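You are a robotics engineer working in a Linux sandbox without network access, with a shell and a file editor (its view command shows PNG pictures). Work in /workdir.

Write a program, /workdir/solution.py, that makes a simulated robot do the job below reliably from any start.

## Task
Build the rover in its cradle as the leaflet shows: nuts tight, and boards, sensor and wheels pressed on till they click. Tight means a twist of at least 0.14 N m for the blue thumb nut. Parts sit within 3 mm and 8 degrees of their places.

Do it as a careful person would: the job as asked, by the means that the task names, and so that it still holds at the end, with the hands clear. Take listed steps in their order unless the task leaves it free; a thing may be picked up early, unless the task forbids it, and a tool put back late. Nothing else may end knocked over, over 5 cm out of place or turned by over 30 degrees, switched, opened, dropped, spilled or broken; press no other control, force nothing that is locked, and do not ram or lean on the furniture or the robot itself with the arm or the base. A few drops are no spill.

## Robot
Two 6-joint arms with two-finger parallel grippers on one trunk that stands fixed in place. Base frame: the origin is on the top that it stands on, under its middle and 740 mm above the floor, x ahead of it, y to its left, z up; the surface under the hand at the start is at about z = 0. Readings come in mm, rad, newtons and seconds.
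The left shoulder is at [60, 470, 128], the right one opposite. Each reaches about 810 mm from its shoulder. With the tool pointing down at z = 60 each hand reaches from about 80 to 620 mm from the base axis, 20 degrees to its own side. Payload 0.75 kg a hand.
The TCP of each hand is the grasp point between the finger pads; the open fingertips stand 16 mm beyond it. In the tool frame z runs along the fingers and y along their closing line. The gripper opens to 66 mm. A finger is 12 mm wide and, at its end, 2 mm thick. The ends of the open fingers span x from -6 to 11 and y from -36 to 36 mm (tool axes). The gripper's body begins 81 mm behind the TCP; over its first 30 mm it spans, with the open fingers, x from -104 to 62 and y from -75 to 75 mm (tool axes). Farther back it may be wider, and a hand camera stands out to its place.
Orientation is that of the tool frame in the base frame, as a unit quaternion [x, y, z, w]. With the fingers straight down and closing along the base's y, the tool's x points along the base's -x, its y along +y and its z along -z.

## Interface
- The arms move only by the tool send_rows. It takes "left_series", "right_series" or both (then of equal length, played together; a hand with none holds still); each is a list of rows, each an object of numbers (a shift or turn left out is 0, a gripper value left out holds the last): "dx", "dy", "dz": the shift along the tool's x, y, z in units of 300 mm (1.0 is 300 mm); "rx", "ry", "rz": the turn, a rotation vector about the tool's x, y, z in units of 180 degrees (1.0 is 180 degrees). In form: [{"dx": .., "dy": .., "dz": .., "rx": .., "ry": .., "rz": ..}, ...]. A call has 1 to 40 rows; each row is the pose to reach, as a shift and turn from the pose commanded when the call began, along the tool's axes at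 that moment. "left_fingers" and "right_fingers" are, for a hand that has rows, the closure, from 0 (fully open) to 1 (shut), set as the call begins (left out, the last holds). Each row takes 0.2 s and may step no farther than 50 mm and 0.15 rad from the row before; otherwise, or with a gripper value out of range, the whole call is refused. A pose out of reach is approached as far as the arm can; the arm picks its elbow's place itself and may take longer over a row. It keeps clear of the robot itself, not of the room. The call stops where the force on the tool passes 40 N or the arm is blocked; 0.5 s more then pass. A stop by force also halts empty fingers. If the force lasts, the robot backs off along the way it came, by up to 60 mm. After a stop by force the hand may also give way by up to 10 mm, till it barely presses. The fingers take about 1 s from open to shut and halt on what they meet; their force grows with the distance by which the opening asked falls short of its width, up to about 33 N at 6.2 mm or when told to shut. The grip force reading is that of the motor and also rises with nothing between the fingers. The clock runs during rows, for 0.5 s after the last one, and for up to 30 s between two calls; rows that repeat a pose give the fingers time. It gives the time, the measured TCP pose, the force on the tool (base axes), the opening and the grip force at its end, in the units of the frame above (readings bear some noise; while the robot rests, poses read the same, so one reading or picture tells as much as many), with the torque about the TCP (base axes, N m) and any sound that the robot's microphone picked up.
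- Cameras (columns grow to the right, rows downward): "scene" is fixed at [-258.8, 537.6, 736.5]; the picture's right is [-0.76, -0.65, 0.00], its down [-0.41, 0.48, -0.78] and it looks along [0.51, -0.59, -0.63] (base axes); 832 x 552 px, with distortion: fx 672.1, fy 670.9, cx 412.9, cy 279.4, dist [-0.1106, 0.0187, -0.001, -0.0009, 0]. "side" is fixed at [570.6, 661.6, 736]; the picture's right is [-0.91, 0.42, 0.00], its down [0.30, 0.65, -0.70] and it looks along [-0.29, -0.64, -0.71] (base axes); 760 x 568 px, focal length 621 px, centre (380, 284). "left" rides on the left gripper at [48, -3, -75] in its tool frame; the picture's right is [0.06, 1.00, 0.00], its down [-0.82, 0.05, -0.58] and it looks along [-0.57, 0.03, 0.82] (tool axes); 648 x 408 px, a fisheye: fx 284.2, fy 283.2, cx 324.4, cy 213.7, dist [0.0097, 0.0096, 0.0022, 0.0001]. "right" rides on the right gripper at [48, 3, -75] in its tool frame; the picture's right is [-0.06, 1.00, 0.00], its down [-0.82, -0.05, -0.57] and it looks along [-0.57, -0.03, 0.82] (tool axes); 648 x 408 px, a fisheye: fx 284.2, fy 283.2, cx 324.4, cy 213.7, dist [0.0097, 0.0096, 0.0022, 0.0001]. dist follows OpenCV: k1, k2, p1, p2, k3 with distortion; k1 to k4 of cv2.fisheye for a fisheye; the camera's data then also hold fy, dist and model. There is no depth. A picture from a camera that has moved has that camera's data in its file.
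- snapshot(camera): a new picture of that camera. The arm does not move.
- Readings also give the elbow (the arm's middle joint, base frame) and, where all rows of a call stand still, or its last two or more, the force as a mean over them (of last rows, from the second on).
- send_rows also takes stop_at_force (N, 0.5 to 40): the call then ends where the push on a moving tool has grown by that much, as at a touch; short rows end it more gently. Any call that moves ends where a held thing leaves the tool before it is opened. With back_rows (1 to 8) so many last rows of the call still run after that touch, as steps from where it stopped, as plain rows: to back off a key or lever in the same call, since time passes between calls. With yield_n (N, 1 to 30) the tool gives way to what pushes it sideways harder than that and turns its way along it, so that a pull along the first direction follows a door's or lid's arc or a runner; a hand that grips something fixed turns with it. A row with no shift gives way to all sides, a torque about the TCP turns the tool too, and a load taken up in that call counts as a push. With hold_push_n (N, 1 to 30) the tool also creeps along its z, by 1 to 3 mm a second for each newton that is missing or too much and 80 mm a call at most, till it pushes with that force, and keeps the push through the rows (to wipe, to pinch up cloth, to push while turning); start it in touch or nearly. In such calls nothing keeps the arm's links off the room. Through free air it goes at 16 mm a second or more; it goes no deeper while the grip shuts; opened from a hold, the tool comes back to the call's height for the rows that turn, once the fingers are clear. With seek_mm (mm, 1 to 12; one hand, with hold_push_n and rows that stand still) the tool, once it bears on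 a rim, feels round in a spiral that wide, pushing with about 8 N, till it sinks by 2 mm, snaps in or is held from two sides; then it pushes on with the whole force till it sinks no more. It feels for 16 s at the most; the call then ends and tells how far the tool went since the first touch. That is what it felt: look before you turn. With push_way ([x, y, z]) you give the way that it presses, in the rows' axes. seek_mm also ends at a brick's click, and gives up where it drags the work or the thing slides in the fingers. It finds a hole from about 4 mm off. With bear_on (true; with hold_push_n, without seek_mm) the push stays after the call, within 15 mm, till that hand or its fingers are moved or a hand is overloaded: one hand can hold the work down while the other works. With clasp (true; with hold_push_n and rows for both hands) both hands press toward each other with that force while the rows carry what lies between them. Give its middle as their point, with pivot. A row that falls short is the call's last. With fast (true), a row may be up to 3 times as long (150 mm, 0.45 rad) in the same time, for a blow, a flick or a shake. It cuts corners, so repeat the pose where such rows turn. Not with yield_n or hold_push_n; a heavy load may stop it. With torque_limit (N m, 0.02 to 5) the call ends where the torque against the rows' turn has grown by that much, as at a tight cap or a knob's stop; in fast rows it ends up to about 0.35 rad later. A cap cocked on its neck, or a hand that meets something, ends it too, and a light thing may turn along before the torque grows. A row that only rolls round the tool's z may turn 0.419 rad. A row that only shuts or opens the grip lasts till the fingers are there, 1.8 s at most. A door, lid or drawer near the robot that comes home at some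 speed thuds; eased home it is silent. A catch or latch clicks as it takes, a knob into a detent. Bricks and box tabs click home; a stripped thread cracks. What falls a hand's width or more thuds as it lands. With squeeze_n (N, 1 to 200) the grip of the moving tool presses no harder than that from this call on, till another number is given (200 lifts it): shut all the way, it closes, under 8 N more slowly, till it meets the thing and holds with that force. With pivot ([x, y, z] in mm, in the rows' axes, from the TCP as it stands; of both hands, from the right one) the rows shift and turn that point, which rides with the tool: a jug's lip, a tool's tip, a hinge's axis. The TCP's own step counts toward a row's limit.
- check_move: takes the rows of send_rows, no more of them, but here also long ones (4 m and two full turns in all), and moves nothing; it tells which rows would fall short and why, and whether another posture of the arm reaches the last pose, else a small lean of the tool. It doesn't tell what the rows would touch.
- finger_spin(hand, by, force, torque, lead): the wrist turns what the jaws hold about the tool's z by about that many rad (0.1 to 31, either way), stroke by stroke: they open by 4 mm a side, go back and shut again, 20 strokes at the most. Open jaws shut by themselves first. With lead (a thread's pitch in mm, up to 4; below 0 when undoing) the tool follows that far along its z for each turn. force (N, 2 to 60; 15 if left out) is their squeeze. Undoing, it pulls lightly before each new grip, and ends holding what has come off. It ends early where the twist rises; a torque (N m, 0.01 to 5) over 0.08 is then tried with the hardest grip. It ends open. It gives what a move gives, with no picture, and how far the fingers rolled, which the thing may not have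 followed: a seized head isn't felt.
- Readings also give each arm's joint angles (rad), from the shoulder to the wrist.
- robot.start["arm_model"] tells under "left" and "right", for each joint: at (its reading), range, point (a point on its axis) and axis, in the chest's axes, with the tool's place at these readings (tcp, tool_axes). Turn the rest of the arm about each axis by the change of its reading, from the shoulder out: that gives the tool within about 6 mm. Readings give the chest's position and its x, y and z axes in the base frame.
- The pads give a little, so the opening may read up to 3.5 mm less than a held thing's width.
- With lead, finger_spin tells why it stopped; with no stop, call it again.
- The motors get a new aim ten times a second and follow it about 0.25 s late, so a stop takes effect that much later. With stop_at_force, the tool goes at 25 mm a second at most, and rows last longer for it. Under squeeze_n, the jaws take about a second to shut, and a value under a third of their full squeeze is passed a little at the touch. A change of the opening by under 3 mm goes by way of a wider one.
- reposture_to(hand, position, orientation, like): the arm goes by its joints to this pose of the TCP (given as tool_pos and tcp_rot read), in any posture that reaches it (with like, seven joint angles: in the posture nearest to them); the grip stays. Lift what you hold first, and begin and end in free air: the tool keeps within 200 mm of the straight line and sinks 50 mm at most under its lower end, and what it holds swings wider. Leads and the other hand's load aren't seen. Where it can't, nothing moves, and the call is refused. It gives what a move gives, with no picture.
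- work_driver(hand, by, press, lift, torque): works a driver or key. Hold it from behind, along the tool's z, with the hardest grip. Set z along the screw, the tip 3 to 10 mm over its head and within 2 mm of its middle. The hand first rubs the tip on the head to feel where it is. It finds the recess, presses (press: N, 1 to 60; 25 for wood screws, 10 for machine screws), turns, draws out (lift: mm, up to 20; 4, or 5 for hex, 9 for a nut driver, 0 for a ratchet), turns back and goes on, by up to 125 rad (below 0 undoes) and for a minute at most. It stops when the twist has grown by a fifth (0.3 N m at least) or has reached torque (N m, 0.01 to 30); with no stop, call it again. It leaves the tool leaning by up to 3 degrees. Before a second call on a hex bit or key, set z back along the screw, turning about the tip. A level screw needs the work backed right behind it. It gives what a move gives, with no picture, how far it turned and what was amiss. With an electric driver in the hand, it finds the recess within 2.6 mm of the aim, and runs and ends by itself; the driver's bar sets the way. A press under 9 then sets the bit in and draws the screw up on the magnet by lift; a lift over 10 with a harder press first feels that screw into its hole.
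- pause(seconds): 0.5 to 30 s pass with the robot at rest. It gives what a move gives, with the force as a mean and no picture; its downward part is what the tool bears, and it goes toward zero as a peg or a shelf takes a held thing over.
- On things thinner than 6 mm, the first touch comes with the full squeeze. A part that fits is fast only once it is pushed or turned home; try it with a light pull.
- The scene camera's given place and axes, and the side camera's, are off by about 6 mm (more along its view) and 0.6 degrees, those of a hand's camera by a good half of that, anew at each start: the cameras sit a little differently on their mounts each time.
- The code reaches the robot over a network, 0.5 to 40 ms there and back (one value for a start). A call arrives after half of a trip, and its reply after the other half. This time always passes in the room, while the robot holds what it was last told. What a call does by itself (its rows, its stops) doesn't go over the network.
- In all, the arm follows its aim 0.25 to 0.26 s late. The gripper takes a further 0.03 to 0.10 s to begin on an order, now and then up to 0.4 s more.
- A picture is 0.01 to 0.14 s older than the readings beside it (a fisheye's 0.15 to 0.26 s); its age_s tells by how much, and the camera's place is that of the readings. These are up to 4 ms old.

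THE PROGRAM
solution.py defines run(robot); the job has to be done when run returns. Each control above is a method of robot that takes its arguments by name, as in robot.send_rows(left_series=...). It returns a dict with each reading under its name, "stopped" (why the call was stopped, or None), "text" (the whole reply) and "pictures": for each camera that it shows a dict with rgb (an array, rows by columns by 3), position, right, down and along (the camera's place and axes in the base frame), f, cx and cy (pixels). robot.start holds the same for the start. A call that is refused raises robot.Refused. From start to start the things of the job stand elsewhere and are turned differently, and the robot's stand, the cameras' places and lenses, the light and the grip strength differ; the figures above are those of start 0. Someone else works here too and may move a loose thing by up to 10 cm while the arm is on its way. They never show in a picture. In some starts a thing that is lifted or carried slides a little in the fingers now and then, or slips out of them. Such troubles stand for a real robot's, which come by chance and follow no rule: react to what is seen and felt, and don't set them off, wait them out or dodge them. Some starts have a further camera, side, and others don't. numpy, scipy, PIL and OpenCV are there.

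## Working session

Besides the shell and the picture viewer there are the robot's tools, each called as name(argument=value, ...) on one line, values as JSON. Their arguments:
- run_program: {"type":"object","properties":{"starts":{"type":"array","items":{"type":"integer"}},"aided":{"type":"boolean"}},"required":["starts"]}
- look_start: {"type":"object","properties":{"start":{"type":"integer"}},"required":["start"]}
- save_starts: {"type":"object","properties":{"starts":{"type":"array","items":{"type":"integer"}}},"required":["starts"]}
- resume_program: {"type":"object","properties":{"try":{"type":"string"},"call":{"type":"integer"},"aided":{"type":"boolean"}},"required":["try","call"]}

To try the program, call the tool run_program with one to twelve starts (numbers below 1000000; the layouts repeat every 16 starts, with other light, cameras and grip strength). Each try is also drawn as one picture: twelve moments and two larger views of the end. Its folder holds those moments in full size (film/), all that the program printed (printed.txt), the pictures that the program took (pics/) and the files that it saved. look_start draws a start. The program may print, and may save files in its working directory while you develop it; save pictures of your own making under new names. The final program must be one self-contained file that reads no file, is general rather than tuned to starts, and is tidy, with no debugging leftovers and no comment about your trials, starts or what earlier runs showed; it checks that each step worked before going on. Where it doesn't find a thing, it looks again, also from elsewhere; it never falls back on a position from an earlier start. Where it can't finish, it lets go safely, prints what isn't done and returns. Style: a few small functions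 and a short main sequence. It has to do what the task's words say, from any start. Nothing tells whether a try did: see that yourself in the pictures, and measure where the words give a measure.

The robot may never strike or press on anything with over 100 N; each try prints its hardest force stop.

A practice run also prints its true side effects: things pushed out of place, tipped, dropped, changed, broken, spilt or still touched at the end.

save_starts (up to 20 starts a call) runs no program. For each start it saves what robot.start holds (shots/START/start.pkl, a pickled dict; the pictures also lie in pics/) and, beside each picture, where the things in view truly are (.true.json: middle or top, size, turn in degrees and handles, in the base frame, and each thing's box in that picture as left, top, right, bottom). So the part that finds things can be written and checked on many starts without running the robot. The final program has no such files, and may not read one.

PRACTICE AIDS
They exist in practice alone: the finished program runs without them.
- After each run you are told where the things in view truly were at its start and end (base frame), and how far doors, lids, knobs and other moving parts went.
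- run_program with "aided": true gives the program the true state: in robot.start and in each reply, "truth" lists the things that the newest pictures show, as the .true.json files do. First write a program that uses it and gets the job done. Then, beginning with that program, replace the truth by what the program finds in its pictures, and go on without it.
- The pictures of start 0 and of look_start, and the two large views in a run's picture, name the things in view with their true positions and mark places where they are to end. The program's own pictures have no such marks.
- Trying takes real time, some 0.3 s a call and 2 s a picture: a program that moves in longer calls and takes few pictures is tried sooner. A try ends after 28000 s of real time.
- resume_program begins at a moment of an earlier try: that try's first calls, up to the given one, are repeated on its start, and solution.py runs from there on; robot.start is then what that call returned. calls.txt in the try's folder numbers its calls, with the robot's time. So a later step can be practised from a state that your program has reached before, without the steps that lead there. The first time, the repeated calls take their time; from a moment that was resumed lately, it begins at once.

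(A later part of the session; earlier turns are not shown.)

run_program(starts=[81,82,83,84,85,86,87,88,89,90,91,92])

```text
start 81: the program ran to its end; ended at 1912 s after 1147 calls; force stops 0; side effects: none; picture: runs/062_start81/film.png
truly, at the start (base frame, mm): gear motor middle [172.0, 85.0, 11.0], turned -145.0 degrees; spacer sleeve middle [196.0, -79.0, 11.0], turned -45.0 degrees; gear motor middle [157.0, -192.0, 11.0], turned 9.0 degrees; spacer sleeve middle [483.0, 79.0, 11.0], turned -44.0 degrees; battery pack middle [91.0, 8.0, 9.0], turned 155.0 degrees; rover deck middle [382.0, 359.0, 10.0], turned -126.0 degrees; rover wheel middle [390.0, 185.0, 27.0], turned 0.0 degrees; blue thumb nut middle [580.0, -146.0, 7.0], turned -177.0 degrees; rover wheel middle [390.0, -205.0, 27.0], turned 0.0 degrees; blue thumb nut middle [416.0, 89.0, 7.0], turned -123.0 degrees; rover controller board middle [183.0, -296.0, 5.0], turned 17.0 degrees; motor shield middle [400.0, -117.0, 10.0], turned -163.0 degrees; distance sensor middle [459.0, 165.0, 14.0], turned 106.0 degrees; rover chassis middle [339.0, -10.0, 45.0], turned -90.0 degrees; rover leaflet middle [656.0, 113.0, 133.0], turned -90.0 degrees
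truly, at the end (base frame, mm): gear motor middle [377.0, 39.0, 45.0], turned 91.0 degrees; spacer sleeve middle [292.0, -10.0, 45.0], turned -55.0 degrees; gear motor middle [376.0, -60.0, 45.0], turned 88.0 degrees; spacer sleeve middle [407.0, -11.0, 45.0], turned -34.0 degrees; battery pack middle [349.0, -11.0, 43.0], turned 90.0 degrees; rover deck middle [350.0, -10.0, 63.0], turned -90.0 degrees; rover wheel middle [398.0, 58.0, 45.0], turned 2.0 degrees; blue thumb nut middle [408.0, -11.0, 68.0], turned -171.0 degrees; rover wheel middle [397.0, -79.0, 45.0], turned 1.0 degrees; blue thumb nut middle [292.0, -10.0, 68.0], turned 25.0 degrees; rover controller board middle [351.0, -10.0, 71.0], turned -90.0 degrees; motor shield middle [350.0, -10.0, 80.0], turned -90.0 degrees; distance sensor middle [266.0, -10.0, 48.0], turned -90.0 degrees
The battery: it is not where it was.
The battery: the right arm was stopped.
The battery: the right arm was stopped.
The battery: the right arm was stopped.
The battery: the right arm was stopped.
The battery: the right arm was stopped.
The rear nut: it is not where it was.
The rover is built.

start 82: the program ran to its end; ended at 1611 s after 932 calls; force stops 0; side effects: none; picture: runs/062_start82/film.png
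truly, at the start (base frame, mm): gear motor middle [227.0, 213.0, 11.0], turned 166.0 degrees; spacer sleeve middle [190.0, -80.0, 11.0], turned 69.0 degrees; gear motor middle [97.0, -38.0, 11.0], turned 24.0 degrees; spacer sleeve middle [57.0, 114.0, 11.0], turned 89.0 degrees; battery pack middle [232.0, 344.0, 9.0], turned 87.0 degrees; rover deck middle [427.0, 375.0, 15.0], turned -12.0 degrees; rover wheel middle [340.0, 235.0, 27.0], turned 0.0 degrees; blue thumb nut middle [123.0, -257.0, 7.0], turned 73.0 degrees; rover wheel middle [340.0, -155.0, 27.0], turned 0.0 degrees; blue thumb nut middle [416.0, -154.0, 7.0], turned 26.0 degrees; rover controller board middle [180.0, -169.0, 5.0], turned 160.0 degrees; motor shield middle [372.0, -301.0, 10.0], turned 95.0 degrees; distance sensor middle [400.0, -64.0, 14.0], turned -59.0 degrees; rover chassis middle [289.0, 40.0, 45.0], turned -90.0 degrees; rover leaflet middle [606.0, 45.0, 133.0], turned -89.0 degrees
truly, at the end (base frame, mm): gear motor middle [327.0, 89.0, 45.0], turned 91.0 degrees; spacer sleeve middle [242.0, 41.0, 45.0], turned 32.0 degrees; gear motor middle [326.0, -10.0, 45.0], turned 88.0 degrees; spacer sleeve middle [358.0, 39.0, 45.0], turned 35.0 degrees; battery pack middle [300.0, 40.0, 43.0], turned 90.0 degrees; rover deck middle [299.0, 39.0, 63.0], turned -90.0 degrees; rover wheel middle [348.0, 108.0, 45.0], turned 2.0 degrees; blue thumb nut middle [242.0, 40.0, 68.0], turned 145.0 degrees; rover wheel middle [347.0, -29.0, 45.0], turned 1.0 degrees; blue thumb nut middle [358.0, 40.0, 68.0], turned -85.0 degrees; rover controller board middle [300.0, 39.0, 71.0], turned -90.0 degrees; motor shield middle [299.0, 39.0, 80.0], turned -90.0 degrees; distance sensor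 middle [216.0, 41.0, 48.0], turned -91.0 degrees; rover chassis middle [288.0, 40.0, 45.0], turned -90.0 degrees
The rover is built.

start 83: the program ran to its end; ended at 1768 s after 1049 calls; force stops 0; side effects: none; picture: runs/062_start83/film.png
truly, at the start (base frame, mm): gear motor middle [235.0, 207.0, 11.0], turned -150.0 degrees; spacer sleeve middle [113.0, -226.0, 11.0], turned -28.0 degrees; gear motor middle [87.0, -98.0, 11.0], turned 32.0 degrees; spacer sleeve middle [302.0, -129.0, 11.0], turned -116.0 degrees; battery pack middle [397.0, 116.0, 9.0], turned -107.0 degrees; rover deck middle [400.0, 319.0, 19.0], turned -81.0 degrees; rover wheel middle [340.0, 185.0, 27.0], turned 0.0 degrees; blue thumb nut middle [26.0, -352.0, 7.0], turned 151.0 degrees; rover wheel middle [340.0, -205.0, 27.0], turned 0.0 degrees; blue thumb nut middle [184.0, -248.0, 7.0], turned -61.0 degrees; rover controller board middle [180.0, -145.0, 5.0], turned -158.0 degrees; motor shield middle [280.0, -371.0, 10.0], turned -132.0 degrees; distance sensor middle [379.0, -301.0, 14.0], turned 35.0 degrees; rover chassis middle [289.0, -10.0, 45.0], turned -90.0 degrees; rover leaflet middle [602.0, 6.0, 133.0], turned -91.0 degrees
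truly, at the end (base frame, mm): gear motor middle [326.0, 40.0, 45.0], turned 92.0 degrees; spacer sleeve middle [358.0, -10.0, 45.0], turned -13.0 degrees; gear motor middle [327.0, -59.0, 45.0], turned 89.0 degrees; spacer sleeve middle [242.0, -10.0, 45.0], turned 7.0 degrees; battery pack middle [299.0, -10.0, 43.0], turned -90.0 degrees; rover deck middle [300.0, -10.0, 63.0], turned -90.0 degrees; rover wheel middle [347.0, 59.0, 45.0], turned 3.0 degrees; blue thumb nut middle [358.0, -9.0, 68.0], turned -134.0 degrees; rover wheel middle [348.0, -77.0, 45.0], turned 1.0 degrees; blue thumb nut middle [242.0, -10.0, 68.0], turned 8.0 degrees; rover controller board middle [301.0, -10.0, 71.0], turned -90.0 degrees; motor shield middle [300.0, -10.0, 80.0], turned -90.0 degrees; distance sensor middle [216.0, -10.0, 48.0], turned -90.0 degrees; rover chassis middle [288.0, -9.0, 45.0], turned -90.0 degrees
The left motor: it is not where it was.
The deck: the left arm was stopped.
The rover is built.

start 84: the program ran to its end; ended at 1659 s after 1024 calls; force stops 0; side effects: none; picture: runs/062_start84/film.png
truly, at the start (base frame, mm): gear motor middle [170.0, 30.0, 11.0], turned -163.0 degrees; spacer sleeve middle [191.0, -75.0, 11.0], turned 169.0 degrees; gear motor middle [232.0, -190.0, 11.0], turned 28.0 degrees; spacer sleeve middle [326.0, 154.0, 11.0], turned 31.0 degrees; battery pack middle [453.0, 70.0, 9.0], turned 26.0 degrees; rover deck middle [466.0, 271.0, 17.0], turned -136.0 degrees; rover wheel middle [390.0, 135.0, 27.0], turned 0.0 degrees; blue thumb nut middle [106.0, -15.0, 7.0], turned -172.0 degrees; rover wheel middle [390.0, -255.0, 27.0], turned 0.0 degrees; blue thumb nut middle [171.0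, -24.0, 7.0], turned -83.0 degrees; rover controller board middle [68.0, -92.0, 5.0], turned 79.0 degrees; motor shield middle [324.0, -431.0, 10.0], turned -11.0 degrees; distance sensor middle [401.0, -185.0, 14.0], turned -144.0 degrees; rover chassis middle [339.0, -60.0, 45.0], turned -90.0 degrees; rover leaflet middle [615.0, -139.0, 133.0], turned -91.0 degrees
truly, at the end (base frame, mm): gear motor middle [377.0, -11.0, 45.0], turned 90.0 degrees; spacer sleeve middle [292.0, -60.0, 45.0], turned -138.0 degrees; gear motor middle [377.0, -110.0, 45.0], turned 89.0 degrees; spacer sleeve middle [407.0, -61.0, 45.0], turned -13.0 degrees; battery pack middle [349.0, -60.0, 43.0], turned 90.0 degrees; rover deck middle [349.0, -61.0, 63.0], turned -90.0 degrees; rover wheel middle [398.0, 8.0, 45.0], turned 2.0 degrees; blue thumb nut middle [292.0, -60.0, 68.0], turned -11.0 degrees; rover wheel middle [398.0, -129.0, 45.0], turned 1.0 degrees; blue thumb nut middle [408.0, -60.0, 68.0], turned -138.0 degrees; rover controller board middle [350.0, -61.0, 71.0], turned -90.0 degrees; motor shield middle [349.0, -61.0, 80.0], turned -90.0 degrees; distance sensor middle [266.0, -60.0, 48.0], turned -90.0 degrees; rover chassis middle [338.0, -60.0, 45.0], turned -90.0 degrees; rover leaflet middle [615.0, -139.0, 133.0], turned -91.0 degrees
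The rover is built.

start 85: the program ran to its end; ended at 1780 s after 1042 calls; force stops 0; side effects: none; picture: runs/062_start85/film.png
truly, at the start (base frame, mm): gear motor middle [170.0, 76.0, 11.0], turned 165.0 degrees; spacer sleeve middle [94.0, -123.0, 11.0], turned 23.0 degrees; gear motor middle [245.0, -281.0, 11.0], turned -32.0 degrees; spacer sleeve middle [310.0, 114.0, 11.0], turned -32.0 degrees; battery pack middle [454.0, 54.0, 9.0], turned -179.0 degrees; rover deck middle [403.0, 287.0, 16.0], turned 66.0 degrees; rover wheel middle [390.0, 135.0, 27.0], turned 0.0 degrees; blue thumb nut middle [482.0, -210.0, 7.0], turned -50.0 degrees; rover wheel middle [390.0, -255.0, 27.0], turned 0.0 degrees; blue thumb nut middle [438.0, -149.0, 7.0], turned -79.0 degrees; rover controller board middle [243.0, -433.0, 5.0], turned 45.0 degrees; motor shield middle [275.0, -192.0, 10.0], turned -87.0 degrees; distance sensor middle [379.0, -405.0, 14.0], turned 28.0 degrees; rover chassis middle [339.0, -60.0, 45.0], turned -90.0 degrees; rover leaflet middle [657.0, 73.0, 133.0], turned -90.0 degrees
truly, at the end (base frame, mm): gear motor middle [377.0, -11.0, 45.0], turned 91.0 degrees; spacer sleeve middle [292.0, -60.0, 45.0], turned 11.0 degrees; gear motor middle [377.0, -110.0, 45.0], turned 89.0 degrees; spacer sleeve middle [408.0, -61.0, 45.0], turned -59.0 degrees; battery pack middle [349.0, -60.0, 43.0], turned -90.0 degrees; rover deck middle [349.0, -61.0, 63.0], turned -90.0 degrees; rover wheel middle [398.0, 8.0, 45.0], turned 2.0 degrees; blue thumb nut middle [408.0, -60.0, 68.0], turned -44.0 degrees; rover wheel middle [398.0, -128.0, 45.0], turned 1.0 degrees; blue thumb nut middle [292.0, -60.0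, 68.0], turned 93.0 degrees; rover controller board middle [350.0, -61.0, 71.0], turned -90.0 degrees; motor shield middle [349.0, -61.0, 80.0], turned -90.0 degrees; distance sensor middle [266.0, -60.0, 48.0], turned -90.0 degrees; rover chassis middle [338.0, -60.0, 45.0], turned -90.0 degrees
The deck: it is not where it was.
The rover is built.

start 86: the program ran to its end; ended at 2031 s after 1264 calls; force stops 0; side effects: none; picture: runs/062_start86/film.png
truly, at the start (base frame, mm): gear motor middle [233.0, 174.0, 11.0], turned 176.0 degrees; spacer sleeve middle [89.0, 80.0, 11.0], turned 85.0 degrees; gear motor middle [281.0, -225.0, 11.0], turned 8.0 degrees; spacer sleeve middle [366.0, 122.0, 11.0], turned 143.0 degrees; battery pack middle [72.0, 270.0, 9.0], turned -113.0 degrees; rover deck middle [320.0, 379.0, 17.0], turned 50.0 degrees; rover wheel middle [340.0, 235.0, 27.0], turned 0.0 degrees; blue thumb nut middle [187.0, -298.0, 7.0], turned -127.0 degrees; rover wheel middle [340.0, -155.0, 27.0], turned 0.0 degrees; blue thumb nut middle [298.0, 163.0, 7.0], turned 170.0 degrees; rover controller board middle [103.0, -139.0, 5.0], turned -162.0 degrees; motor shield middle [202.0, -152.0, 10.0], turned -57.0 degrees; distance sensor middle [391.0, -249.0, 14.0], turned 24.0 degrees; rover chassis middle [289.0, 40.0, 45.0], turned -90.0 degrees; rover leaflet middle [533.0, 53.0, 133.0], turned -87.0 degrees
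truly, at the end (base frame, mm): gear motor middle [327.0, 89.0, 45.0], turned 90.0 degrees; spacer sleeve middle [358.0, 39.0, 45.0], turned 19.0 degrees; gear motor middle [326.0, -10.0, 45.0], turned 89.0 degrees; spacer sleeve middle [242.0, 40.0, 45.0], turned 39.0 degrees; battery pack middle [300.0, 39.0, 43.0], turned -91.0 degrees; rover deck middle [300.0, 39.0, 63.0], turned -91.0 degrees; rover wheel middle [349.0, 107.0, 45.0], turned 2.0 degrees; blue thumb nut middle [242.0, 40.0, 68.0], turned -14.0 degrees; rover wheel middle [348.0, -29.0, 45.0], turned 1.0 degrees; blue thumb nut middle [358.0, 39.0, 68.0], turned -162.0 degrees; rover controller board middle [301.0, 39.0, 71.0], turned -91.0 degrees; motor shield middle [300.0, 39.0, 80.0], turned -91.0 degrees; distance sensor middle [216.0, 40.0, 48.0], turned -91.0 degrees; rover chassis middle [288.0, 40.0, 45.0], turned -91.0 degrees
The rear sleeve: it is not where it was.
The rover is built.

start 87: the program ran to its end; ended at 1784 s after 1047 calls; force stops 0; side effects: none; picture: runs/062_start87/film.png
truly, at the start (base frame, mm): gear motor middle [156.0, 204.0, 11.0], turned 145.0 degrees; spacer sleeve middle [448.0, -151.0, 11.0], turned -23.0 degrees; gear motor middle [171.0, -225.0, 11.0], turned 25.0 degrees; spacer sleeve middle [267.0, 116.0, 11.0], turned -162.0 degrees; battery pack middle [184.0, -132.0, 9.0], turned 158.0 degrees; rover deck middle [330.0, 371.0, 13.0], turned -36.0 degrees; rover wheel middle [340.0, 185.0, 27.0], turned 0.0 degrees; blue thumb nut middle [165.0, 64.0, 7.0], turned -28.0 degrees; rover wheel middle [340.0, -205.0, 27.0], turned 0.0 degrees; blue thumb nut middle [273.0, -147.0, 7.0], turned -144.0 degrees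; rover controller board middle [-11.0, -283.0, 5.0], turned 25.0 degrees; motor shield middle [348.0, -345.0, 10.0], turned -42.0 degrees; distance sensor middle [436.0, 29.0, 14.0], turned 148.0 degrees; rover chassis middle [289.0, -10.0, 45.0], turned -90.0 degrees; rover leaflet middle [585.0, -54.0, 133.0], turned -93.0 degrees
truly, at the end (base frame, mm): gear motor middle [327.0, 39.0, 45.0], turned 90.0 degrees; gear motor middle [327.0, -60.0, 45.0], turned 89.0 degrees; spacer sleeve middle [242.0, -10.0, 45.0], turned 17.0 degrees; battery pack middle [299.0, -10.0, 43.0], turned 90.0 degrees; rover deck middle [300.0, -10.0, 63.0], turned -90.0 degrees; rover wheel middle [348.0, 58.0, 45.0], turned 2.0 degrees; blue thumb nut middle [358.0, -10.0, 68.0], turned -77.0 degrees; rover wheel middle [348.0, -78.0, 45.0], turned 1.0 degrees; blue thumb nut middle [242.0, -10.0, 68.0], turned -31.0 degrees; rover controller board middle [301.0, -10.0, 71.0], turned -90.0 degrees; motor shield middle [300.0, -10.0, 80.0], turned -90.0 degrees; distance sensor middle [216.0, -10.0, 48.0], turned -90.0 degrees; rover chassis middle [288.0, -10.0, 45.0], turned -90.0 degrees
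The left motor: it does not go all the way in.
The battery: the right arm was stopped.
The rover is built.

start 88: the program ran to its end; ended at 1616 s after 973 calls; force stops 0; side effects: none; picture: runs/062_start88/film.png
truly, at the start (base frame, mm): gear motor middle [167.0, 69.0, 11.0], turned -154.0 degrees; spacer sleeve middle [296.0, 99.0, 11.0], turned -51.0 degrees; gear motor middle [198.0, -262.0, 11.0], turned 28.0 degrees; spacer sleeve middle [485.0, 156.0, 11.0], turned 125.0 degrees; battery pack middle [118.0, 150.0, 9.0], turned 87.0 degrees; rover deck middle [353.0, 237.0, 20.0], turned -174.0 degrees; rover wheel middle [390.0, 135.0, 27.0], turned 0.0 degrees; blue thumb nut middle [171.0, -71.0, 7.0], turned -143.0 degrees; rover wheel middle [390.0, -255.0, 27.0], turned 0.0 degrees; blue thumb nut middle [319.0, -268.0, 7.0], turned -96.0 degrees; rover controller board middle [284.0, -449.0, 5.0], turned 6.0 degrees; motor shield middle [415.0, -412.0, 10.0], turned -62.0 degrees; distance sensor middle [252.0, -346.0, 14.0], turned 1.0 degrees; rover chassis middle [339.0, -60.0, 45.0], turned -90.0 degrees; rover leaflet middle [619.0, -109.0, 133.0], turned -93.0 degrees
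truly, at the end (base frame, mm): gear motor middle [376.0, -10.0, 45.0], turned 92.0 degrees; spacer sleeve middle [292.0, -61.0, 45.0], turned -30.0 degrees; gear motor middle [377.0, -109.0, 45.0], turned 90.0 degrees; spacer sleeve middle [408.0, -59.0, 45.0], turned 156.0 degrees; battery pack middle [350.0, -59.0, 43.0], turned -89.0 degrees; rover deck middle [349.0, -60.0, 63.0], turned -90.0 degrees; rover wheel middle [397.0, 9.0, 45.0], turned 4.0 degrees; blue thumb nut middle [408.0, -59.0, 68.0], turned -112.0 degrees; rover wheel middle [399.0, -127.0, 45.0], turned 2.0 degrees; blue thumb nut middle [292.0, -60.0, 68.0], turned -151.0 degrees; rover controller board middle [350.0, -60.0, 71.0], turned -90.0 degrees; motor shield middle [349.0, -60.0, 80.0], turned -90.0 degrees; distance sensor middle [266.0, -61.0, 48.0], turned -89.0 degrees; rover chassis middle [338.0, -60.0, 45.0], turned -89.0 degrees
The rover is built.

start 89: the program ran to its end; ended at 1734 s after 1025 calls; force stops 0; side effects: none; picture: runs/062_start89/film.png
truly, at the start (base frame, mm): gear motor middle [199.0, 142.0, 11.0], turned 146.0 degrees; spacer sleeve middle [501.0, -16.0, 11.0], turned 154.0 degrees; gear motor middle [258.0, -139.0, 11.0], turned 34.0 degrees; spacer sleeve middle [296.0, 317.0, 11.0], turned 36.0 degrees; battery pack middle [97.0, -24.0, 9.0], turned -7.0 degrees; rover deck middle [469.0, 296.0, 16.0], turned -19.0 degrees; rover wheel middle [390.0, 185.0, 27.0], turned 0.0 degrees; blue thumb nut middle [285.0, -222.0, 7.0], turned 109.0 degrees; rover wheel middle [390.0, -205.0, 27.0], turned 0.0 degrees; blue thumb nut middle [345.0, 126.0, 7.0], turned -65.0 degrees; rover controller board middle [304.0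, -418.0, 5.0], turned 142.0 degrees; motor shield middle [351.0, -289.0, 10.0], turned -22.0 degrees; distance sensor middle [503.0, -210.0, 14.0], turned 129.0 degrees; rover chassis middle [339.0, -10.0, 45.0], turned -90.0 degrees; rover leaflet middle [641.0, -13.0, 133.0], turned -90.0 degrees
truly, at the end (base frame, mm): gear motor middle [376.0, 40.0, 45.0], turned 91.0 degrees; spacer sleeve middle [292.0, -9.0, 45.0], turned 105.0 degrees; gear motor middle [377.0, -59.0, 45.0], turned 89.0 degrees; spacer sleeve middle [408.0, -9.0, 45.0], turned 123.0 degrees; battery pack middle [350.0, -9.0, 43.0], turned -90.0 degrees; rover deck middle [349.0, -10.0, 63.0], turned -90.0 degrees; rover wheel middle [398.0, 59.0, 45.0], turned 3.0 degrees; blue thumb nut middle [408.0, -9.0, 68.0], turned -141.0 degrees; rover wheel middle [398.0, -78.0, 45.0], turned 1.0 degrees; blue thumb nut middle [292.0, -10.0, 68.0], turned -112.0 degrees; rover controller board middle [350.0, -10.0, 71.0], turned -90.0 degrees; motor shield middle [349.0, -10.0, 80.0], turned -90.0 degrees; distance sensor middle [266.0, -10.0, 48.0], turned -91.0 degrees
The rover is built.

start 90: the program ran to its end; ended at 1908 s after 1128 calls; force stops 0; side effects: none; picture: runs/062_start90/film.png
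truly, at the start (base frame, mm): gear motor middle [154.0, 191.0, 11.0], turned -172.0 degrees; spacer sleeve middle [324.0, -43.0, 11.0], turned 175.0 degrees; gear motor middle [29.0, -201.0, 11.0], turned -10.0 degrees; spacer sleeve middle [39.0, 239.0, 11.0], turned 104.0 degrees; battery pack middle [-12.0, 108.0, 9.0], turned 17.0 degrees; rover deck middle [271.0, 341.0, 15.0], turned -27.0 degrees; rover wheel middle [240.0, 185.0, 27.0], turned 0.0 degrees; blue thumb nut middle [328.0, 140.0, 7.0], turned -57.0 degrees; rover wheel middle [240.0, -205.0, 27.0], turned 0.0 degrees; blue thumb nut middle [201.0, 136.0, 7.0], turned 162.0 degrees; rover controller board middle [15.0, -321.0, 5.0], turned -23.0 degrees; motor shield middle [145.0, -290.0, 10.0], turned -81.0 degrees; distance sensor middle [312.0, -332.0, 14.0], turned -127.0 degrees; rover chassis middle [189.0, -10.0, 45.0], turned -90.0 degrees; rover leaflet middle [478.0, 35.0, 133.0], turned -86.0 degrees
truly, at the end (base frame, mm): gear motor middle [226.0, 40.0, 45.0], turned 91.0 degrees; spacer sleeve middle [142.0, -11.0, 45.0], turned 160.0 degrees; gear motor middle [227.0, -59.0, 45.0], turned 89.0 degrees; spacer sleeve middle [257.0, -10.0, 45.0], turned -109.0 degrees; battery pack middle [199.0, -10.0, 43.0], turned 90.0 degrees; rover deck middle [199.0, -11.0, 63.0], turned -90.0 degrees; rover wheel middle [248.0, 58.0, 45.0], turned 1.0 degrees; blue thumb nut middle [142.0, -10.0, 68.0], turned -110.0 degrees; rover wheel middle [248.0, -78.0, 45.0], turned 1.0 degrees; blue thumb nut middle [258.0, -10.0, 68.0], turned -27.0 degrees; rover controller board middle [200.0, -11.0, 71.0], turned -90.0 degrees; motor shield middle [199.0, -11.0, 80.0], turned -90.0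 degrees; distance sensor middle [116.0, -10.0, 48.0], turned -90.0 degrees; rover leaflet middle [478.0, 35.0, 133.0], turned -86.0 degrees
The sensor: it is not where it was.
The rover is built.

start 91: the program ran to its end; ended at 1815 s after 1086 calls; force stops 0; side effects: none; picture: runs/062_start91/film.png
truly, at the start (base frame, mm): gear motor middle [77.0, 247.0, 11.0], turned 166.0 degrees; spacer sleeve middle [20.0, 170.0, 11.0], turned 71.0 degrees; gear motor middle [49.0, -83.0, 11.0], turned -6.0 degrees; spacer sleeve middle [348.0, 171.0, 11.0], turned 27.0 degrees; battery pack middle [31.0, 310.0, 9.0], turned 79.0 degrees; rover deck middle [222.0, 399.0, 15.0], turned 150.0 degrees; rover wheel middle [240.0, 235.0, 27.0], turned 0.0 degrees; blue thumb nut middle [259.0, 137.0, 7.0], turned 112.0 degrees; rover wheel middle [240.0, -155.0, 27.0], turned 0.0 degrees; blue thumb nut middle [269.0, -204.0, 7.0], turned 11.0 degrees; rover controller board middle [-53.0, -254.0, 5.0], turned 28.0 degrees; motor shield middle [283.0, -335.0, 10.0], turned 32.0 degrees; distance sensor middle [297.0, -78.0, 14.0], turned -129.0 degrees; rover chassis middle [188.0, 40.0, 45.0], turned -90.0 degrees; rover leaflet middle [495.0, -11.0, 133.0], turned -91.0 degrees
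truly, at the end (base frame, mm): gear motor middle [226.0, 90.0, 45.0], turned 91.0 degrees; spacer sleeve middle [257.0, 40.0, 45.0], turned 116.0 degrees; gear motor middle [227.0, -9.0, 45.0], turned 89.0 degrees; spacer sleeve middle [141.0, 41.0, 45.0], turned 102.0 degrees; battery pack middle [200.0, 41.0, 43.0], turned -90.0 degrees; rover deck middle [199.0, 40.0, 63.0], turned -90.0 degrees; rover wheel middle [248.0, 109.0, 45.0], turned 2.0 degrees; blue thumb nut middle [142.0, 40.0, 68.0], turned 123.0 degrees; rover wheel middle [248.0, -27.0, 45.0], turned 1.0 degrees; blue thumb nut middle [258.0, 41.0, 68.0], turned -126.0 degrees; rover controller board middle [200.0, 40.0, 71.0], turned -90.0 degrees; motor shield middle [199.0, 40.0, 80.0], turned -90.0 degrees; distance sensor middle [116.0, 40.0, 48.0], turned -89.0 degrees; rover chassis middle [188.0, 41.0, 45.0], turned -90.0 degrees
The rover is built.

start 92: the program ran to its end; ended at 1839 s after 1097 calls; force stops 0; side effects: none; picture: runs/062_start92/film.png
truly, at the start (base frame, mm): gear motor middle [266.0, 121.0, 11.0], turned 138.0 degrees; spacer sleeve middle [173.0, 217.0, 11.0], turned -7.0 degrees; gear motor middle [153.0, -145.0, 11.0], turned -6.0 degrees; spacer sleeve middle [203.0, 203.0, 11.0], turned 80.0 degrees; battery pack middle [128.0, 33.0, 9.0], turned 10.0 degrees; rover deck middle [464.0, 383.0, 13.0], turned 158.0 degrees; rover wheel middle [390.0, 185.0, 27.0], turned 0.0 degrees; blue thumb nut middle [431.0, -100.0, 7.0], turned 158.0 degrees; rover wheel middle [390.0, -205.0, 27.0], turned 0.0 degrees; blue thumb nut middle [423.0, 123.0, 7.0], turned 117.0 degrees; rover controller board middle [365.0, -316.0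, 5.0], turned 117.0 degrees; motor shield middle [503.0, -397.0, 10.0], turned -66.0 degrees; distance sensor middle [502.0, -62.0, 14.0], turned -83.0 degrees; rover chassis middle [339.0, -10.0, 45.0], turned -90.0 degrees; rover leaflet middle [656.0, 27.0, 133.0], turned -89.0 degrees
truly, at the end (base frame, mm): gear motor middle [376.0, 39.0, 45.0], turned 90.0 degrees; spacer sleeve middle [407.0, -10.0, 45.0], turned 22.0 degrees; gear motor middle [377.0, -60.0, 45.0], turned 89.0 degrees; spacer sleeve middle [292.0, -10.0, 45.0], turned -102.0 degrees; battery pack middle [349.0, -11.0, 43.0], turned 90.0 degrees; rover deck middle [350.0, -11.0, 63.0], turned -90.0 degrees; rover wheel middle [398.0, 57.0, 45.0], turned 2.0 degrees; blue thumb nut middle [408.0, -10.0, 68.0], turned -21.0 degrees; rover wheel middle [398.0, -79.0, 45.0], turned 1.0 degrees; blue thumb nut middle [292.0, -10.0, 68.0], turned -27.0 degrees; rover controller board middle [351.0, -11.0, 71.0], turned -90.0 degrees; motor shield middle [350.0, -11.0, 80.0], turned -90.0 degrees; distance sensor middle [266.0, -10.0, 48.0], turned -90.0 degrees
The rover is built.
```

```bash
cd /workdir; ls runs/062_start81; head -c 1200 runs/062_start81/calls.txt; for s in 81 83 87; do echo; echo == $s; grep -n -i -B2 "reposture" runs/062_start$s/calls.txt | cut -c1-260 | tail -n +3; done
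```

```text
calls.txt
film
film.png
pics
printed.txt
solution.py
1 0.9 s reposture_to
2 4.8 s send_rows
3 4.8 s snapshot
4 5.8 s reposture_to
5 8.7 s send_rows
6 8.7 s snapshot
7 12.1 s send_rows
8 12.1 s snapshot
9 15.3 s send_rows
10 15.3 s snapshot
11 18.6 s send_rows
12 18.6 s snapshot
13 23.3 s send_rows
14 23.3 s snapshot
15 27.2 s send_rows
16 27.2 s snapshot
17 33.0 s send_rows
18 33.0 s snapshot
19 37.8 s send_rows
20 37.8 s snapshot
21 42.2 s send_rows
22 42.2 s snapshot
23 45.4 s send_rows
24 45.4 s snapshot
25 49.3 s send_rows
26 52.9 s send_rows
27 52.9 s snapshot
28 56.2 s send_rows
29 56.2 s snapshot
30 60.8 s send_rows
31 60.8 s snapshot
32 64.8 s send_rows
33 64.8 s snapshot
34 70.8 s send_rows
35 70.8 s snapshot
36 75.8 s send_rows
37 75.8 s snapshot
38 80.1 s send_rows
39 80.1 s snapshot
40 83.5 s send_rows
41 83.5 s snapshot
42 89.4 s send_rows
43 92.6 s send_rows
44 92.6 s snapshot
45 95.7 s send_rows
46 95.7 s snapshot
47 100.3 s send_rows
48 100.3 s snapshot
49 103.3 s send_rows
50 103.3 s snapshot
51 106.4 s send_rows
52 106.4 s snapshot
53 109.6 s send_rows
54 109.6 s snapshot
55 113.8 s send_rows
56 117.1 s send_rows
57 117.1 s snapshot
58 120.3 s send_rows
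59 120.3 s snapshot
60 124.8 s send_rows
61 124.8 s snapshot
62
== 81
3-3 4.8 s snapshot
4:4 5.8 s reposture_to
--
145-145 294.5 s send_rows
146-146 294.5 s snapshot
147:147 295.4 s reposture_to
--
192-192 388.7 s snapshot
193-193 390.1 s send_rows
194:194 390.8 s reposture_to
195-195 391.9 s send_rows
196-196 392.7 s send_rows
197:197 393.4 s reposture_to
198-198 394.3 s send_rows
199-199 395.0 s send_rows
200:200 395.8 s reposture_to
201-201 396.9 s send_rows
202-202 397.6 s send_rows
203:203 398.3 s reposture_to
204-204 399.2 s send_rows
205-205 400.0 s send_rows
206:206 400.7 s reposture_to
--
939-939 1559.1 s send_rows
940-940 1559.1 s snapshot
941:941 1559.9 s reposture_to
--
1141-1141 1900.7 s send_rows
1142-1142 1902.8 s send_rows
1143:1143 1903.5 s reposture_to

== 83
3-3 3.6 s snapshot
4:4 4.5 s reposture_to
--
116-116 248.5 s send_rows
117-117 248.5 s snapshot
118:118 249.3 s reposture_to
--
294-294 562.6 s snapshot
295-295 566.8 s send_rows
296:296 567.5 s reposture_to
--
1043-1043 1756.4 s send_rows
1044-1044 1758.5 s send_rows
1045:1045 1759.3 s reposture_to

== 87
3-3 4.9 s snapshot
4:4 5.8 s reposture_to
--
145-145 288.9 s send_rows
146-146 288.9 s snapshot
147:147 289.9 s reposture_to
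--
195-195 383.1 s send_rows
196-196 384.2 s send_rows
197:197 384.9 s reposture_to
--
1041-1041 1773.1 s send_rows
1042-1042 1775.2 s send_rows
1043:1043 1776.0 s reposture_to
```

View /workdir/runs/062_start81/film.png

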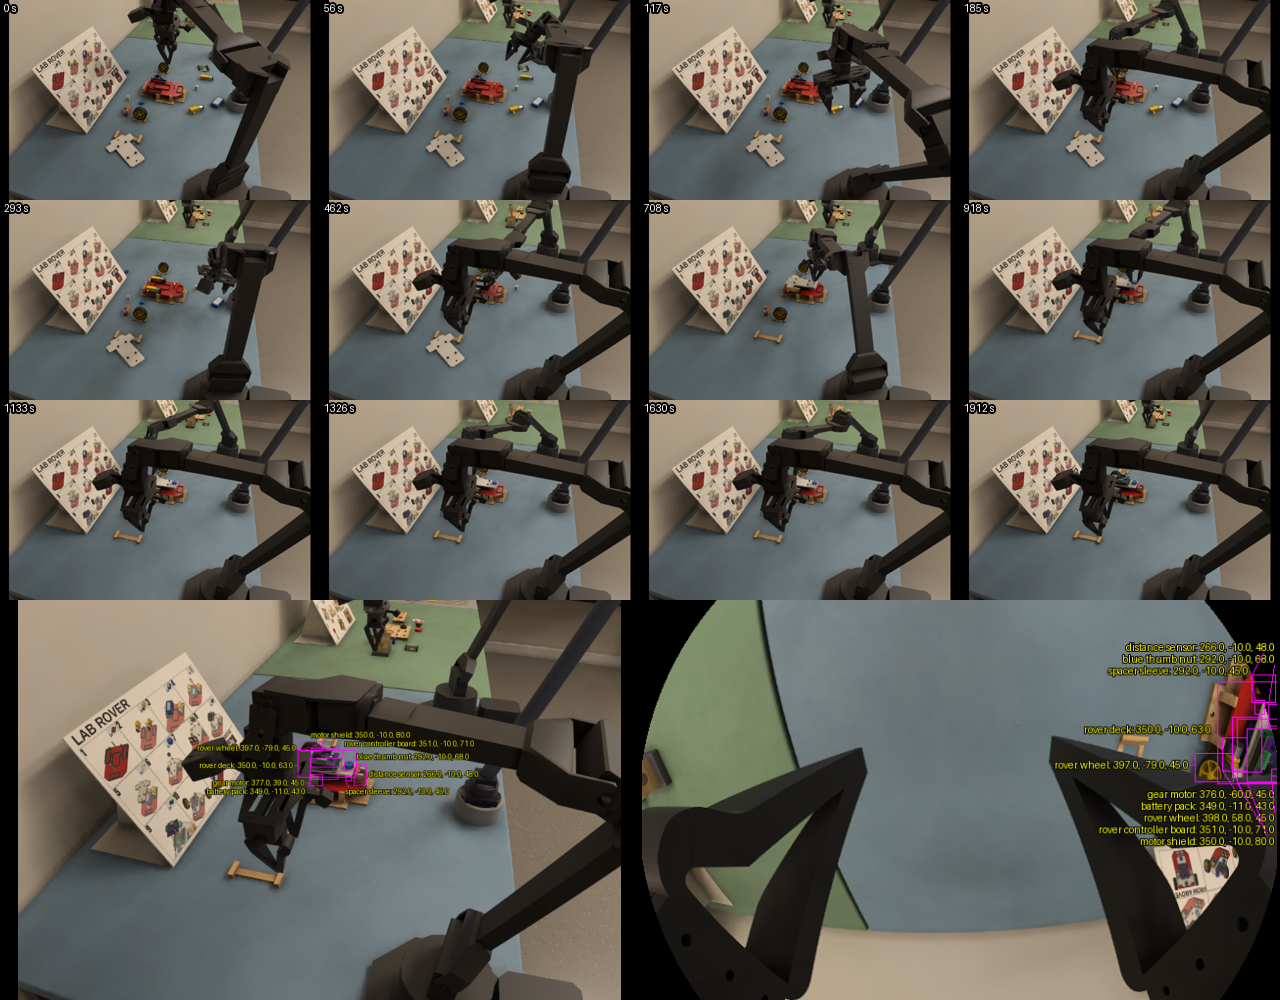

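```bash
cd /workdir; cat > solution.py <<'E'
def run(robot):
    print(robot.start["stopped"]); print(robot.start["text"][:1300])
    robot.snapshot(camera="left"); robot.snapshot(camera="right")
E
sed -n 180,215p runs/062_start81/calls.txt | tr '\n' ';'; echo; sed -n 280,305p runs/062_start83/calls.txt | tr '\n' ';'; echo; sed -n 183,205p runs/062_start87/calls.txt | tr '\n' ';'
```

```text
180 361.7 s snapshot;181 367.1 s send_rows;182 371.4 s send_rows;183 371.4 s snapshot;184 376.2 s send_rows;185 376.2 s snapshot;186 377.8 s send_rows;187 378.9 s send_rows;188 380.0 s check_move;189 385.0 s send_rows;190 385.0 s snapshot;191 388.7 s send_rows;192 388.7 s snapshot;193 390.1 s send_rows;194 390.8 s reposture_to;195 391.9 s send_rows;196 392.7 s send_rows;197 393.4 s reposture_to;198 394.3 s send_rows;199 395.0 s send_rows;200 395.8 s reposture_to;201 396.9 s send_rows;202 397.6 s send_rows;203 398.3 s reposture_to;204 399.2 s send_rows;205 400.0 s send_rows;206 400.7 s reposture_to;207 401.6 s send_rows;208 403.7 s send_rows;209 404.6 s send_rows;210 413.3 s send_rows;211 414.2 s send_rows;212 414.2 s snapshot;213 419.2 s send_rows;214 419.2 s snapshot;215 421.2 s send_rows;
280 534.9 s send_rows;281 536.5 s send_rows;282 539.6 s send_rows;283 544.0 s send_rows;284 544.0 s snapshot;285 547.7 s send_rows;286 547.7 s snapshot;287 551.4 s send_rows;288 551.4 s snapshot;289 555.2 s send_rows;290 555.2 s snapshot;291 559.0 s send_rows;292 559.0 s snapshot;293 562.6 s send_rows;294 562.6 s snapshot;295 566.8 s send_rows;296 567.5 s reposture_to;297 568.7 s send_rows;298 570.8 s send_rows;299 572.3 s send_rows;300 576.9 s send_rows;301 581.3 s send_rows;302 581.3 s snapshot;303 586.1 s send_rows;304 586.1 s snapshot;305 588.9 s send_rows;
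183 360.7 s send_rows;184 360.7 s snapshot;185 361.9 s send_rows;186 363.1 s send_rows;187 364.5 s check_move;188 369.1 s send_rows;189 373.1 s send_rows;190 373.1 s snapshot;191 376.8 s send_rows;192 376.8 s snapshot;193 379.0 s send_rows;194 380.4 s send_rows;195 383.1 s send_rows;196 384.2 s send_rows;197 384.9 s reposture_to;198 386.1 s send_rows;199 388.2 s send_rows;200 390.0 s send_rows;201 393.6 s send_rows;202 393.6 s snapshot;203 398.7 s send_rows;204 398.7 s snapshot;205 401.3 s send_rows;
```

resume_program(try="062_start81", call=193)

```text
start 81: the program ran to its end; ended at 390 s after 2 calls; force stops 0; side effects: none; picture: runs/063_start81/film.png
truly, at the start (base frame, mm): gear motor middle [172.0, 85.0, 11.0], turned -145.0 degrees; spacer sleeve middle [196.0, -79.0, 11.0], turned -45.0 degrees; gear motor middle [157.0, -192.0, 11.0], turned 9.0 degrees; spacer sleeve middle [483.0, 79.0, 11.0], turned -44.0 degrees; battery pack middle [91.0, 8.0, 9.0], turned 155.0 degrees; rover deck middle [382.0, 359.0, 10.0], turned -126.0 degrees; rover wheel middle [390.0, 185.0, 27.0], turned 0.0 degrees; blue thumb nut middle [580.0, -146.0, 7.0], turned -177.0 degrees; rover wheel middle [390.0, -205.0, 27.0], turned 0.0 degrees; blue thumb nut middle [416.0, 89.0, 7.0], turned -123.0 degrees; rover controller board middle [183.0, -296.0, 5.0], turned 17.0 degrees; motor shield middle [400.0, -117.0, 10.0], turned -163.0 degrees; distance sensor middle [459.0, 165.0, 14.0], turned 106.0 degrees; rover chassis middle [339.0, -10.0, 45.0], turned -90.0 degrees; rover leaflet middle [656.0, 113.0, 133.0], turned -90.0 degrees
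truly, at the end (base frame, mm): gear motor middle [378.0, 40.0, 45.0], turned 176.0 degrees; spacer sleeve middle [196.0, -79.0, 11.0], turned -45.0 degrees; gear motor middle [378.0, -59.0, 45.0], turned 4.0 degrees; spacer sleeve middle [483.0, 79.0, 11.0], turned -44.0 degrees; battery pack middle [48.0, -82.0, 9.0], turned 155.0 degrees; rover deck middle [382.0, 359.0, 10.0], turned -126.0 degrees; rover wheel middle [390.0, 185.0, 27.0], turned 0.0 degrees; blue thumb nut middle [580.0, -146.0, 7.0], turned -177.0 degrees; rover wheel middle [390.0, -205.0, 27.0], turned 0.0 degrees; blue thumb nut middle [416.0, 89.0, 7.0], turned -123.0 degrees; rover controller board middle [183.0, -296.0, 5.0], turned 17.0 degrees; motor shield middle [400.0, -117.0, 10.0], turned -163.0 degrees; distance sensor middle [459.0, 165.0, 14.0], turned 106.0 degrees; rover chassis middle [339.0, -10.0, 45.0], turned -90.0 degrees
None
time_s: 390.1
left_tool_pos: [292.0, 424.2, 218.7]
left_tcp_rot: [0.047, 0.999, 0.006, -0.015]
left_force: [1.4, -0.4, 0.1]
left_torque: [-0.03, 0.02, -0.1]
left_grip_width: 47.6
left_gripper_force: 0.0
left_joint angles: [0.201, -0.382, 0.0, 1.988, -0.007, 1.569, 0.106]
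left_elbow: [4.1, 480.9, 429.0]
right_tool_pos: [25.8, -85.7, 32.1]
right_tcp_rot: [0.807, 0.525, 0.221, -0.158]
right_force: [1.5, -5.0, 2.6]
right_torque: [-0.09, -0.06, -0.02]
right_grip_width: 47.8
right_gripper_force: 0.0
right_joint angles: [1.817, 0.101, 0.0, 2.283, -0.838, 0.421, -1.761]
right_elbow: [38.0, -382.9, 420.1]
right hand out of reach, approached as far as the arm can: row 4 (row 4: the arm would meet the robot's body; short by 5.0 mm and 0.0 rad)
right joints allow a turn about the tool's z of: [0.0, -1.222]
chest position: [0.0, 0.0, 128.0]
chest axes: [[1.0, 0.0, 0.0], [0.0, 1.0, 0.0], [0.0, 0.0, 1.0]]
```

resume_program(try="062_start83", call=295)

```text
start 83: the program ran to its end; ended at 567 s after 2 calls; force stops 0; side effects: none; picture: runs/064_start83/film.png
truly, at the start (base frame, mm): gear motor middle [235.0, 207.0, 11.0], turned -150.0 degrees; spacer sleeve middle [113.0, -226.0, 11.0], turned -28.0 degrees; gear motor middle [87.0, -98.0, 11.0], turned 32.0 degrees; spacer sleeve middle [302.0, -129.0, 11.0], turned -116.0 degrees; battery pack middle [397.0, 116.0, 9.0], turned -107.0 degrees; rover deck middle [400.0, 319.0, 19.0], turned -81.0 degrees; rover wheel middle [340.0, 185.0, 27.0], turned 0.0 degrees; blue thumb nut middle [26.0, -352.0, 7.0], turned 151.0 degrees; rover wheel middle [340.0, -205.0, 27.0], turned 0.0 degrees; blue thumb nut middle [184.0, -248.0, 7.0], turned -61.0 degrees; rover controller board middle [180.0, -145.0, 5.0], turned -158.0 degrees; motor shield middle [280.0, -371.0, 10.0], turned -132.0 degrees; distance sensor middle [379.0, -301.0, 14.0], turned 35.0 degrees; rover chassis middle [289.0, -10.0, 45.0], turned -90.0 degrees; rover leaflet middle [602.0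, 6.0, 133.0], turned -91.0 degrees
truly, at the end (base frame, mm): gear motor middle [328.0, 40.0, 45.0], turned 176.0 degrees; spacer sleeve middle [359.0, -9.0, 45.0], turned -13.0 degrees; gear motor middle [328.0, -59.0, 45.0], turned 4.0 degrees; spacer sleeve middle [243.0, -9.0, 45.0], turned 7.0 degrees; battery pack middle [300.0, -10.0, 43.0], turned -90.0 degrees; rover deck middle [301.0, -10.0, 63.0], turned -90.0 degrees; rover wheel middle [340.0, 185.0, 27.0], turned 0.0 degrees; blue thumb nut middle [26.0, -352.0, 7.0], turned 151.0 degrees; rover wheel middle [340.0, -205.0, 27.0], turned 0.0 degrees; blue thumb nut middle [184.0, -248.0, 7.0], turned -61.0 degrees; rover controller board middle [180.0, -145.0, 5.0], turned -158.0 degrees; motor shield middle [280.0, -371.0, 10.0], turned -132.0 degrees; distance sensor middle [379.0, -301.0, 14.0], turned 35.0 degrees; rover chassis middle [289.0, -9.0, 45.0], turned -90.0 degrees; rover leaflet middle [602.0, 6.0, 133.0], turned -91.0 degrees
stopped in row 14 (left hand): the held thing left the tool; the commanded pose is now the measured one
time_s: 566.8
left_tool_pos: [309.7, -6.4, 88.6]
left_tcp_rot: [0.025, 0.995, 0.017, 0.095]
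left_force: [-0.1, 0.1, 0.1]
left_torque: [-0.02, -0.01, 0.0]
left_grip_width: 4.0
left_gripper_force: 0.1
left_joint angles: [1.157, 0.654, 0.0, 1.066, -0.19, 1.374, 1.14]
left_elbow: [152.0, 259.9, 330.0]
right_tool_pos: [294.5, -416.8, 220.3]
right_tcp_rot: [-0.005, 1.0, 0.015, -0.008]
right_force: [-0.1, -0.6, 0.8]
right_torque: [0.02, 0.04, 0.03]
right_grip_width: 65.9
right_gripper_force: 0.1
right_joint angles: [0.195, -0.386, 0.0, 1.984, 0.033, 1.553, 0.185]
right_elbow: [3.9, -480.9, 428.1]
left joints allow a turn about the tool's z of: [4.189, -1.92]
chest position: [0.0, -0.0, 127.9]
chest axes: [[1.0, 0.0, 0.0], [0.0, 1.0, 0.0], [0.0, 0.0, 1.0]]
stopped in row 14 (left hand): the held thing left the tool; the commanded pose is now the measured one
```

resume_program(try="062_start87", call=196)

```text
start 87: the program ran to its end; ended at 384 s after 2 calls; force stops 0; side effects: none; picture: runs/065_start87/film.png
truly, at the start (base frame, mm): gear motor middle [156.0, 204.0, 11.0], turned 145.0 degrees; spacer sleeve middle [448.0, -151.0, 11.0], turned -23.0 degrees; gear motor middle [171.0, -225.0, 11.0], turned 25.0 degrees; spacer sleeve middle [267.0, 116.0, 11.0], turned -162.0 degrees; battery pack middle [184.0, -132.0, 9.0], turned 158.0 degrees; rover deck middle [330.0, 371.0, 13.0], turned -36.0 degrees; rover wheel middle [340.0, 185.0, 27.0], turned 0.0 degrees; blue thumb nut middle [165.0, 64.0, 7.0], turned -28.0 degrees; rover wheel middle [340.0, -205.0, 27.0], turned 0.0 degrees; blue thumb nut middle [273.0, -147.0, 7.0], turned -144.0 degrees; rover controller board middle [-11.0, -283.0, 5.0], turned 25.0 degrees; motor shield middle [348.0, -345.0, 10.0], turned -42.0 degrees; distance sensor middle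 [436.0, 29.0, 14.0], turned 148.0 degrees; rover chassis middle [289.0, -10.0, 45.0], turned -90.0 degrees; rover leaflet middle [585.0, -54.0, 133.0], turned -93.0 degrees
truly, at the end (base frame, mm): gear motor middle [327.0, 40.0, 45.0], turned 176.0 degrees; spacer sleeve middle [448.0, -151.0, 11.0], turned -23.0 degrees; gear motor middle [327.0, -59.0, 45.0], turned 7.0 degrees; spacer sleeve middle [267.0, 116.0, 11.0], turned -162.0 degrees; battery pack middle [174.0, -137.0, 9.0], turned -175.0 degrees; rover deck middle [330.0, 371.0, 13.0], turned -36.0 degrees; rover wheel middle [340.0, 185.0, 27.0], turned 0.0 degrees; blue thumb nut middle [165.0, 64.0, 7.0], turned -28.0 degrees; rover wheel middle [340.0, -205.0, 27.0], turned 0.0 degrees; blue thumb nut middle [273.0, -147.0, 7.0], turned -144.0 degrees; rover controller board middle [-11.0, -283.0, 5.0], turned 25.0 degrees; motor shield middle [348.0, -345.0, 10.0], turned -42.0 degrees; distance sensor middle [436.0, 29.0, 14.0], turned 148.0 degrees; rover chassis middle [288.0, -10.0, 45.0], turned -90.0 degrees; rover leaflet middle [585.0, -54.0, 133.0], turned -93.0 degrees
stopped in row 3 (right hand): the held thing left the tool; the commanded pose is now the measured one
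time_s: 384.2
left_tool_pos: [291.8, 422.4, 217.4]
left_tcp_rot: [0.006, 1.0, -0.002, -0.014]
left_force: [1.1, -1.1, 1.0]
left_torque: [0.06, 0.08, 0.07]
left_grip_width: 47.8
left_gripper_force: 0.0
left_joint angles: [0.195, -0.386, 0.0, 1.995, 0.009, 1.56, 0.183]
left_elbow: [3.1, 480.9, 428.1]
right_tool_pos: [183.7, -134.0, 86.8]
right_tcp_rot: [-0.541, 0.84, 0.021, -0.02]
right_force: [-0.3, 1.0, 2.8]
right_torque: [-0.03, 0.0, 0.01]
right_grip_width: 0.0
right_gripper_force: 24.9
right_joint angles: [1.185, 0.106, 0.0, 1.927, 0.065, 1.119, 0.01]
right_elbow: [94.0, -385.8, 420.0]
right joints allow a turn about the tool's z of: [2.967, -2.967]
chest position: [0.1, -0.2, 128.0]
chest axes: [[1.0, 0.0, 0.0], [0.0, 1.0, 0.0], [0.0, 0.0, 1.0]]
stopped in row 3 (right hand): the held thing left the tool; the commanded pose is now the measured one
```

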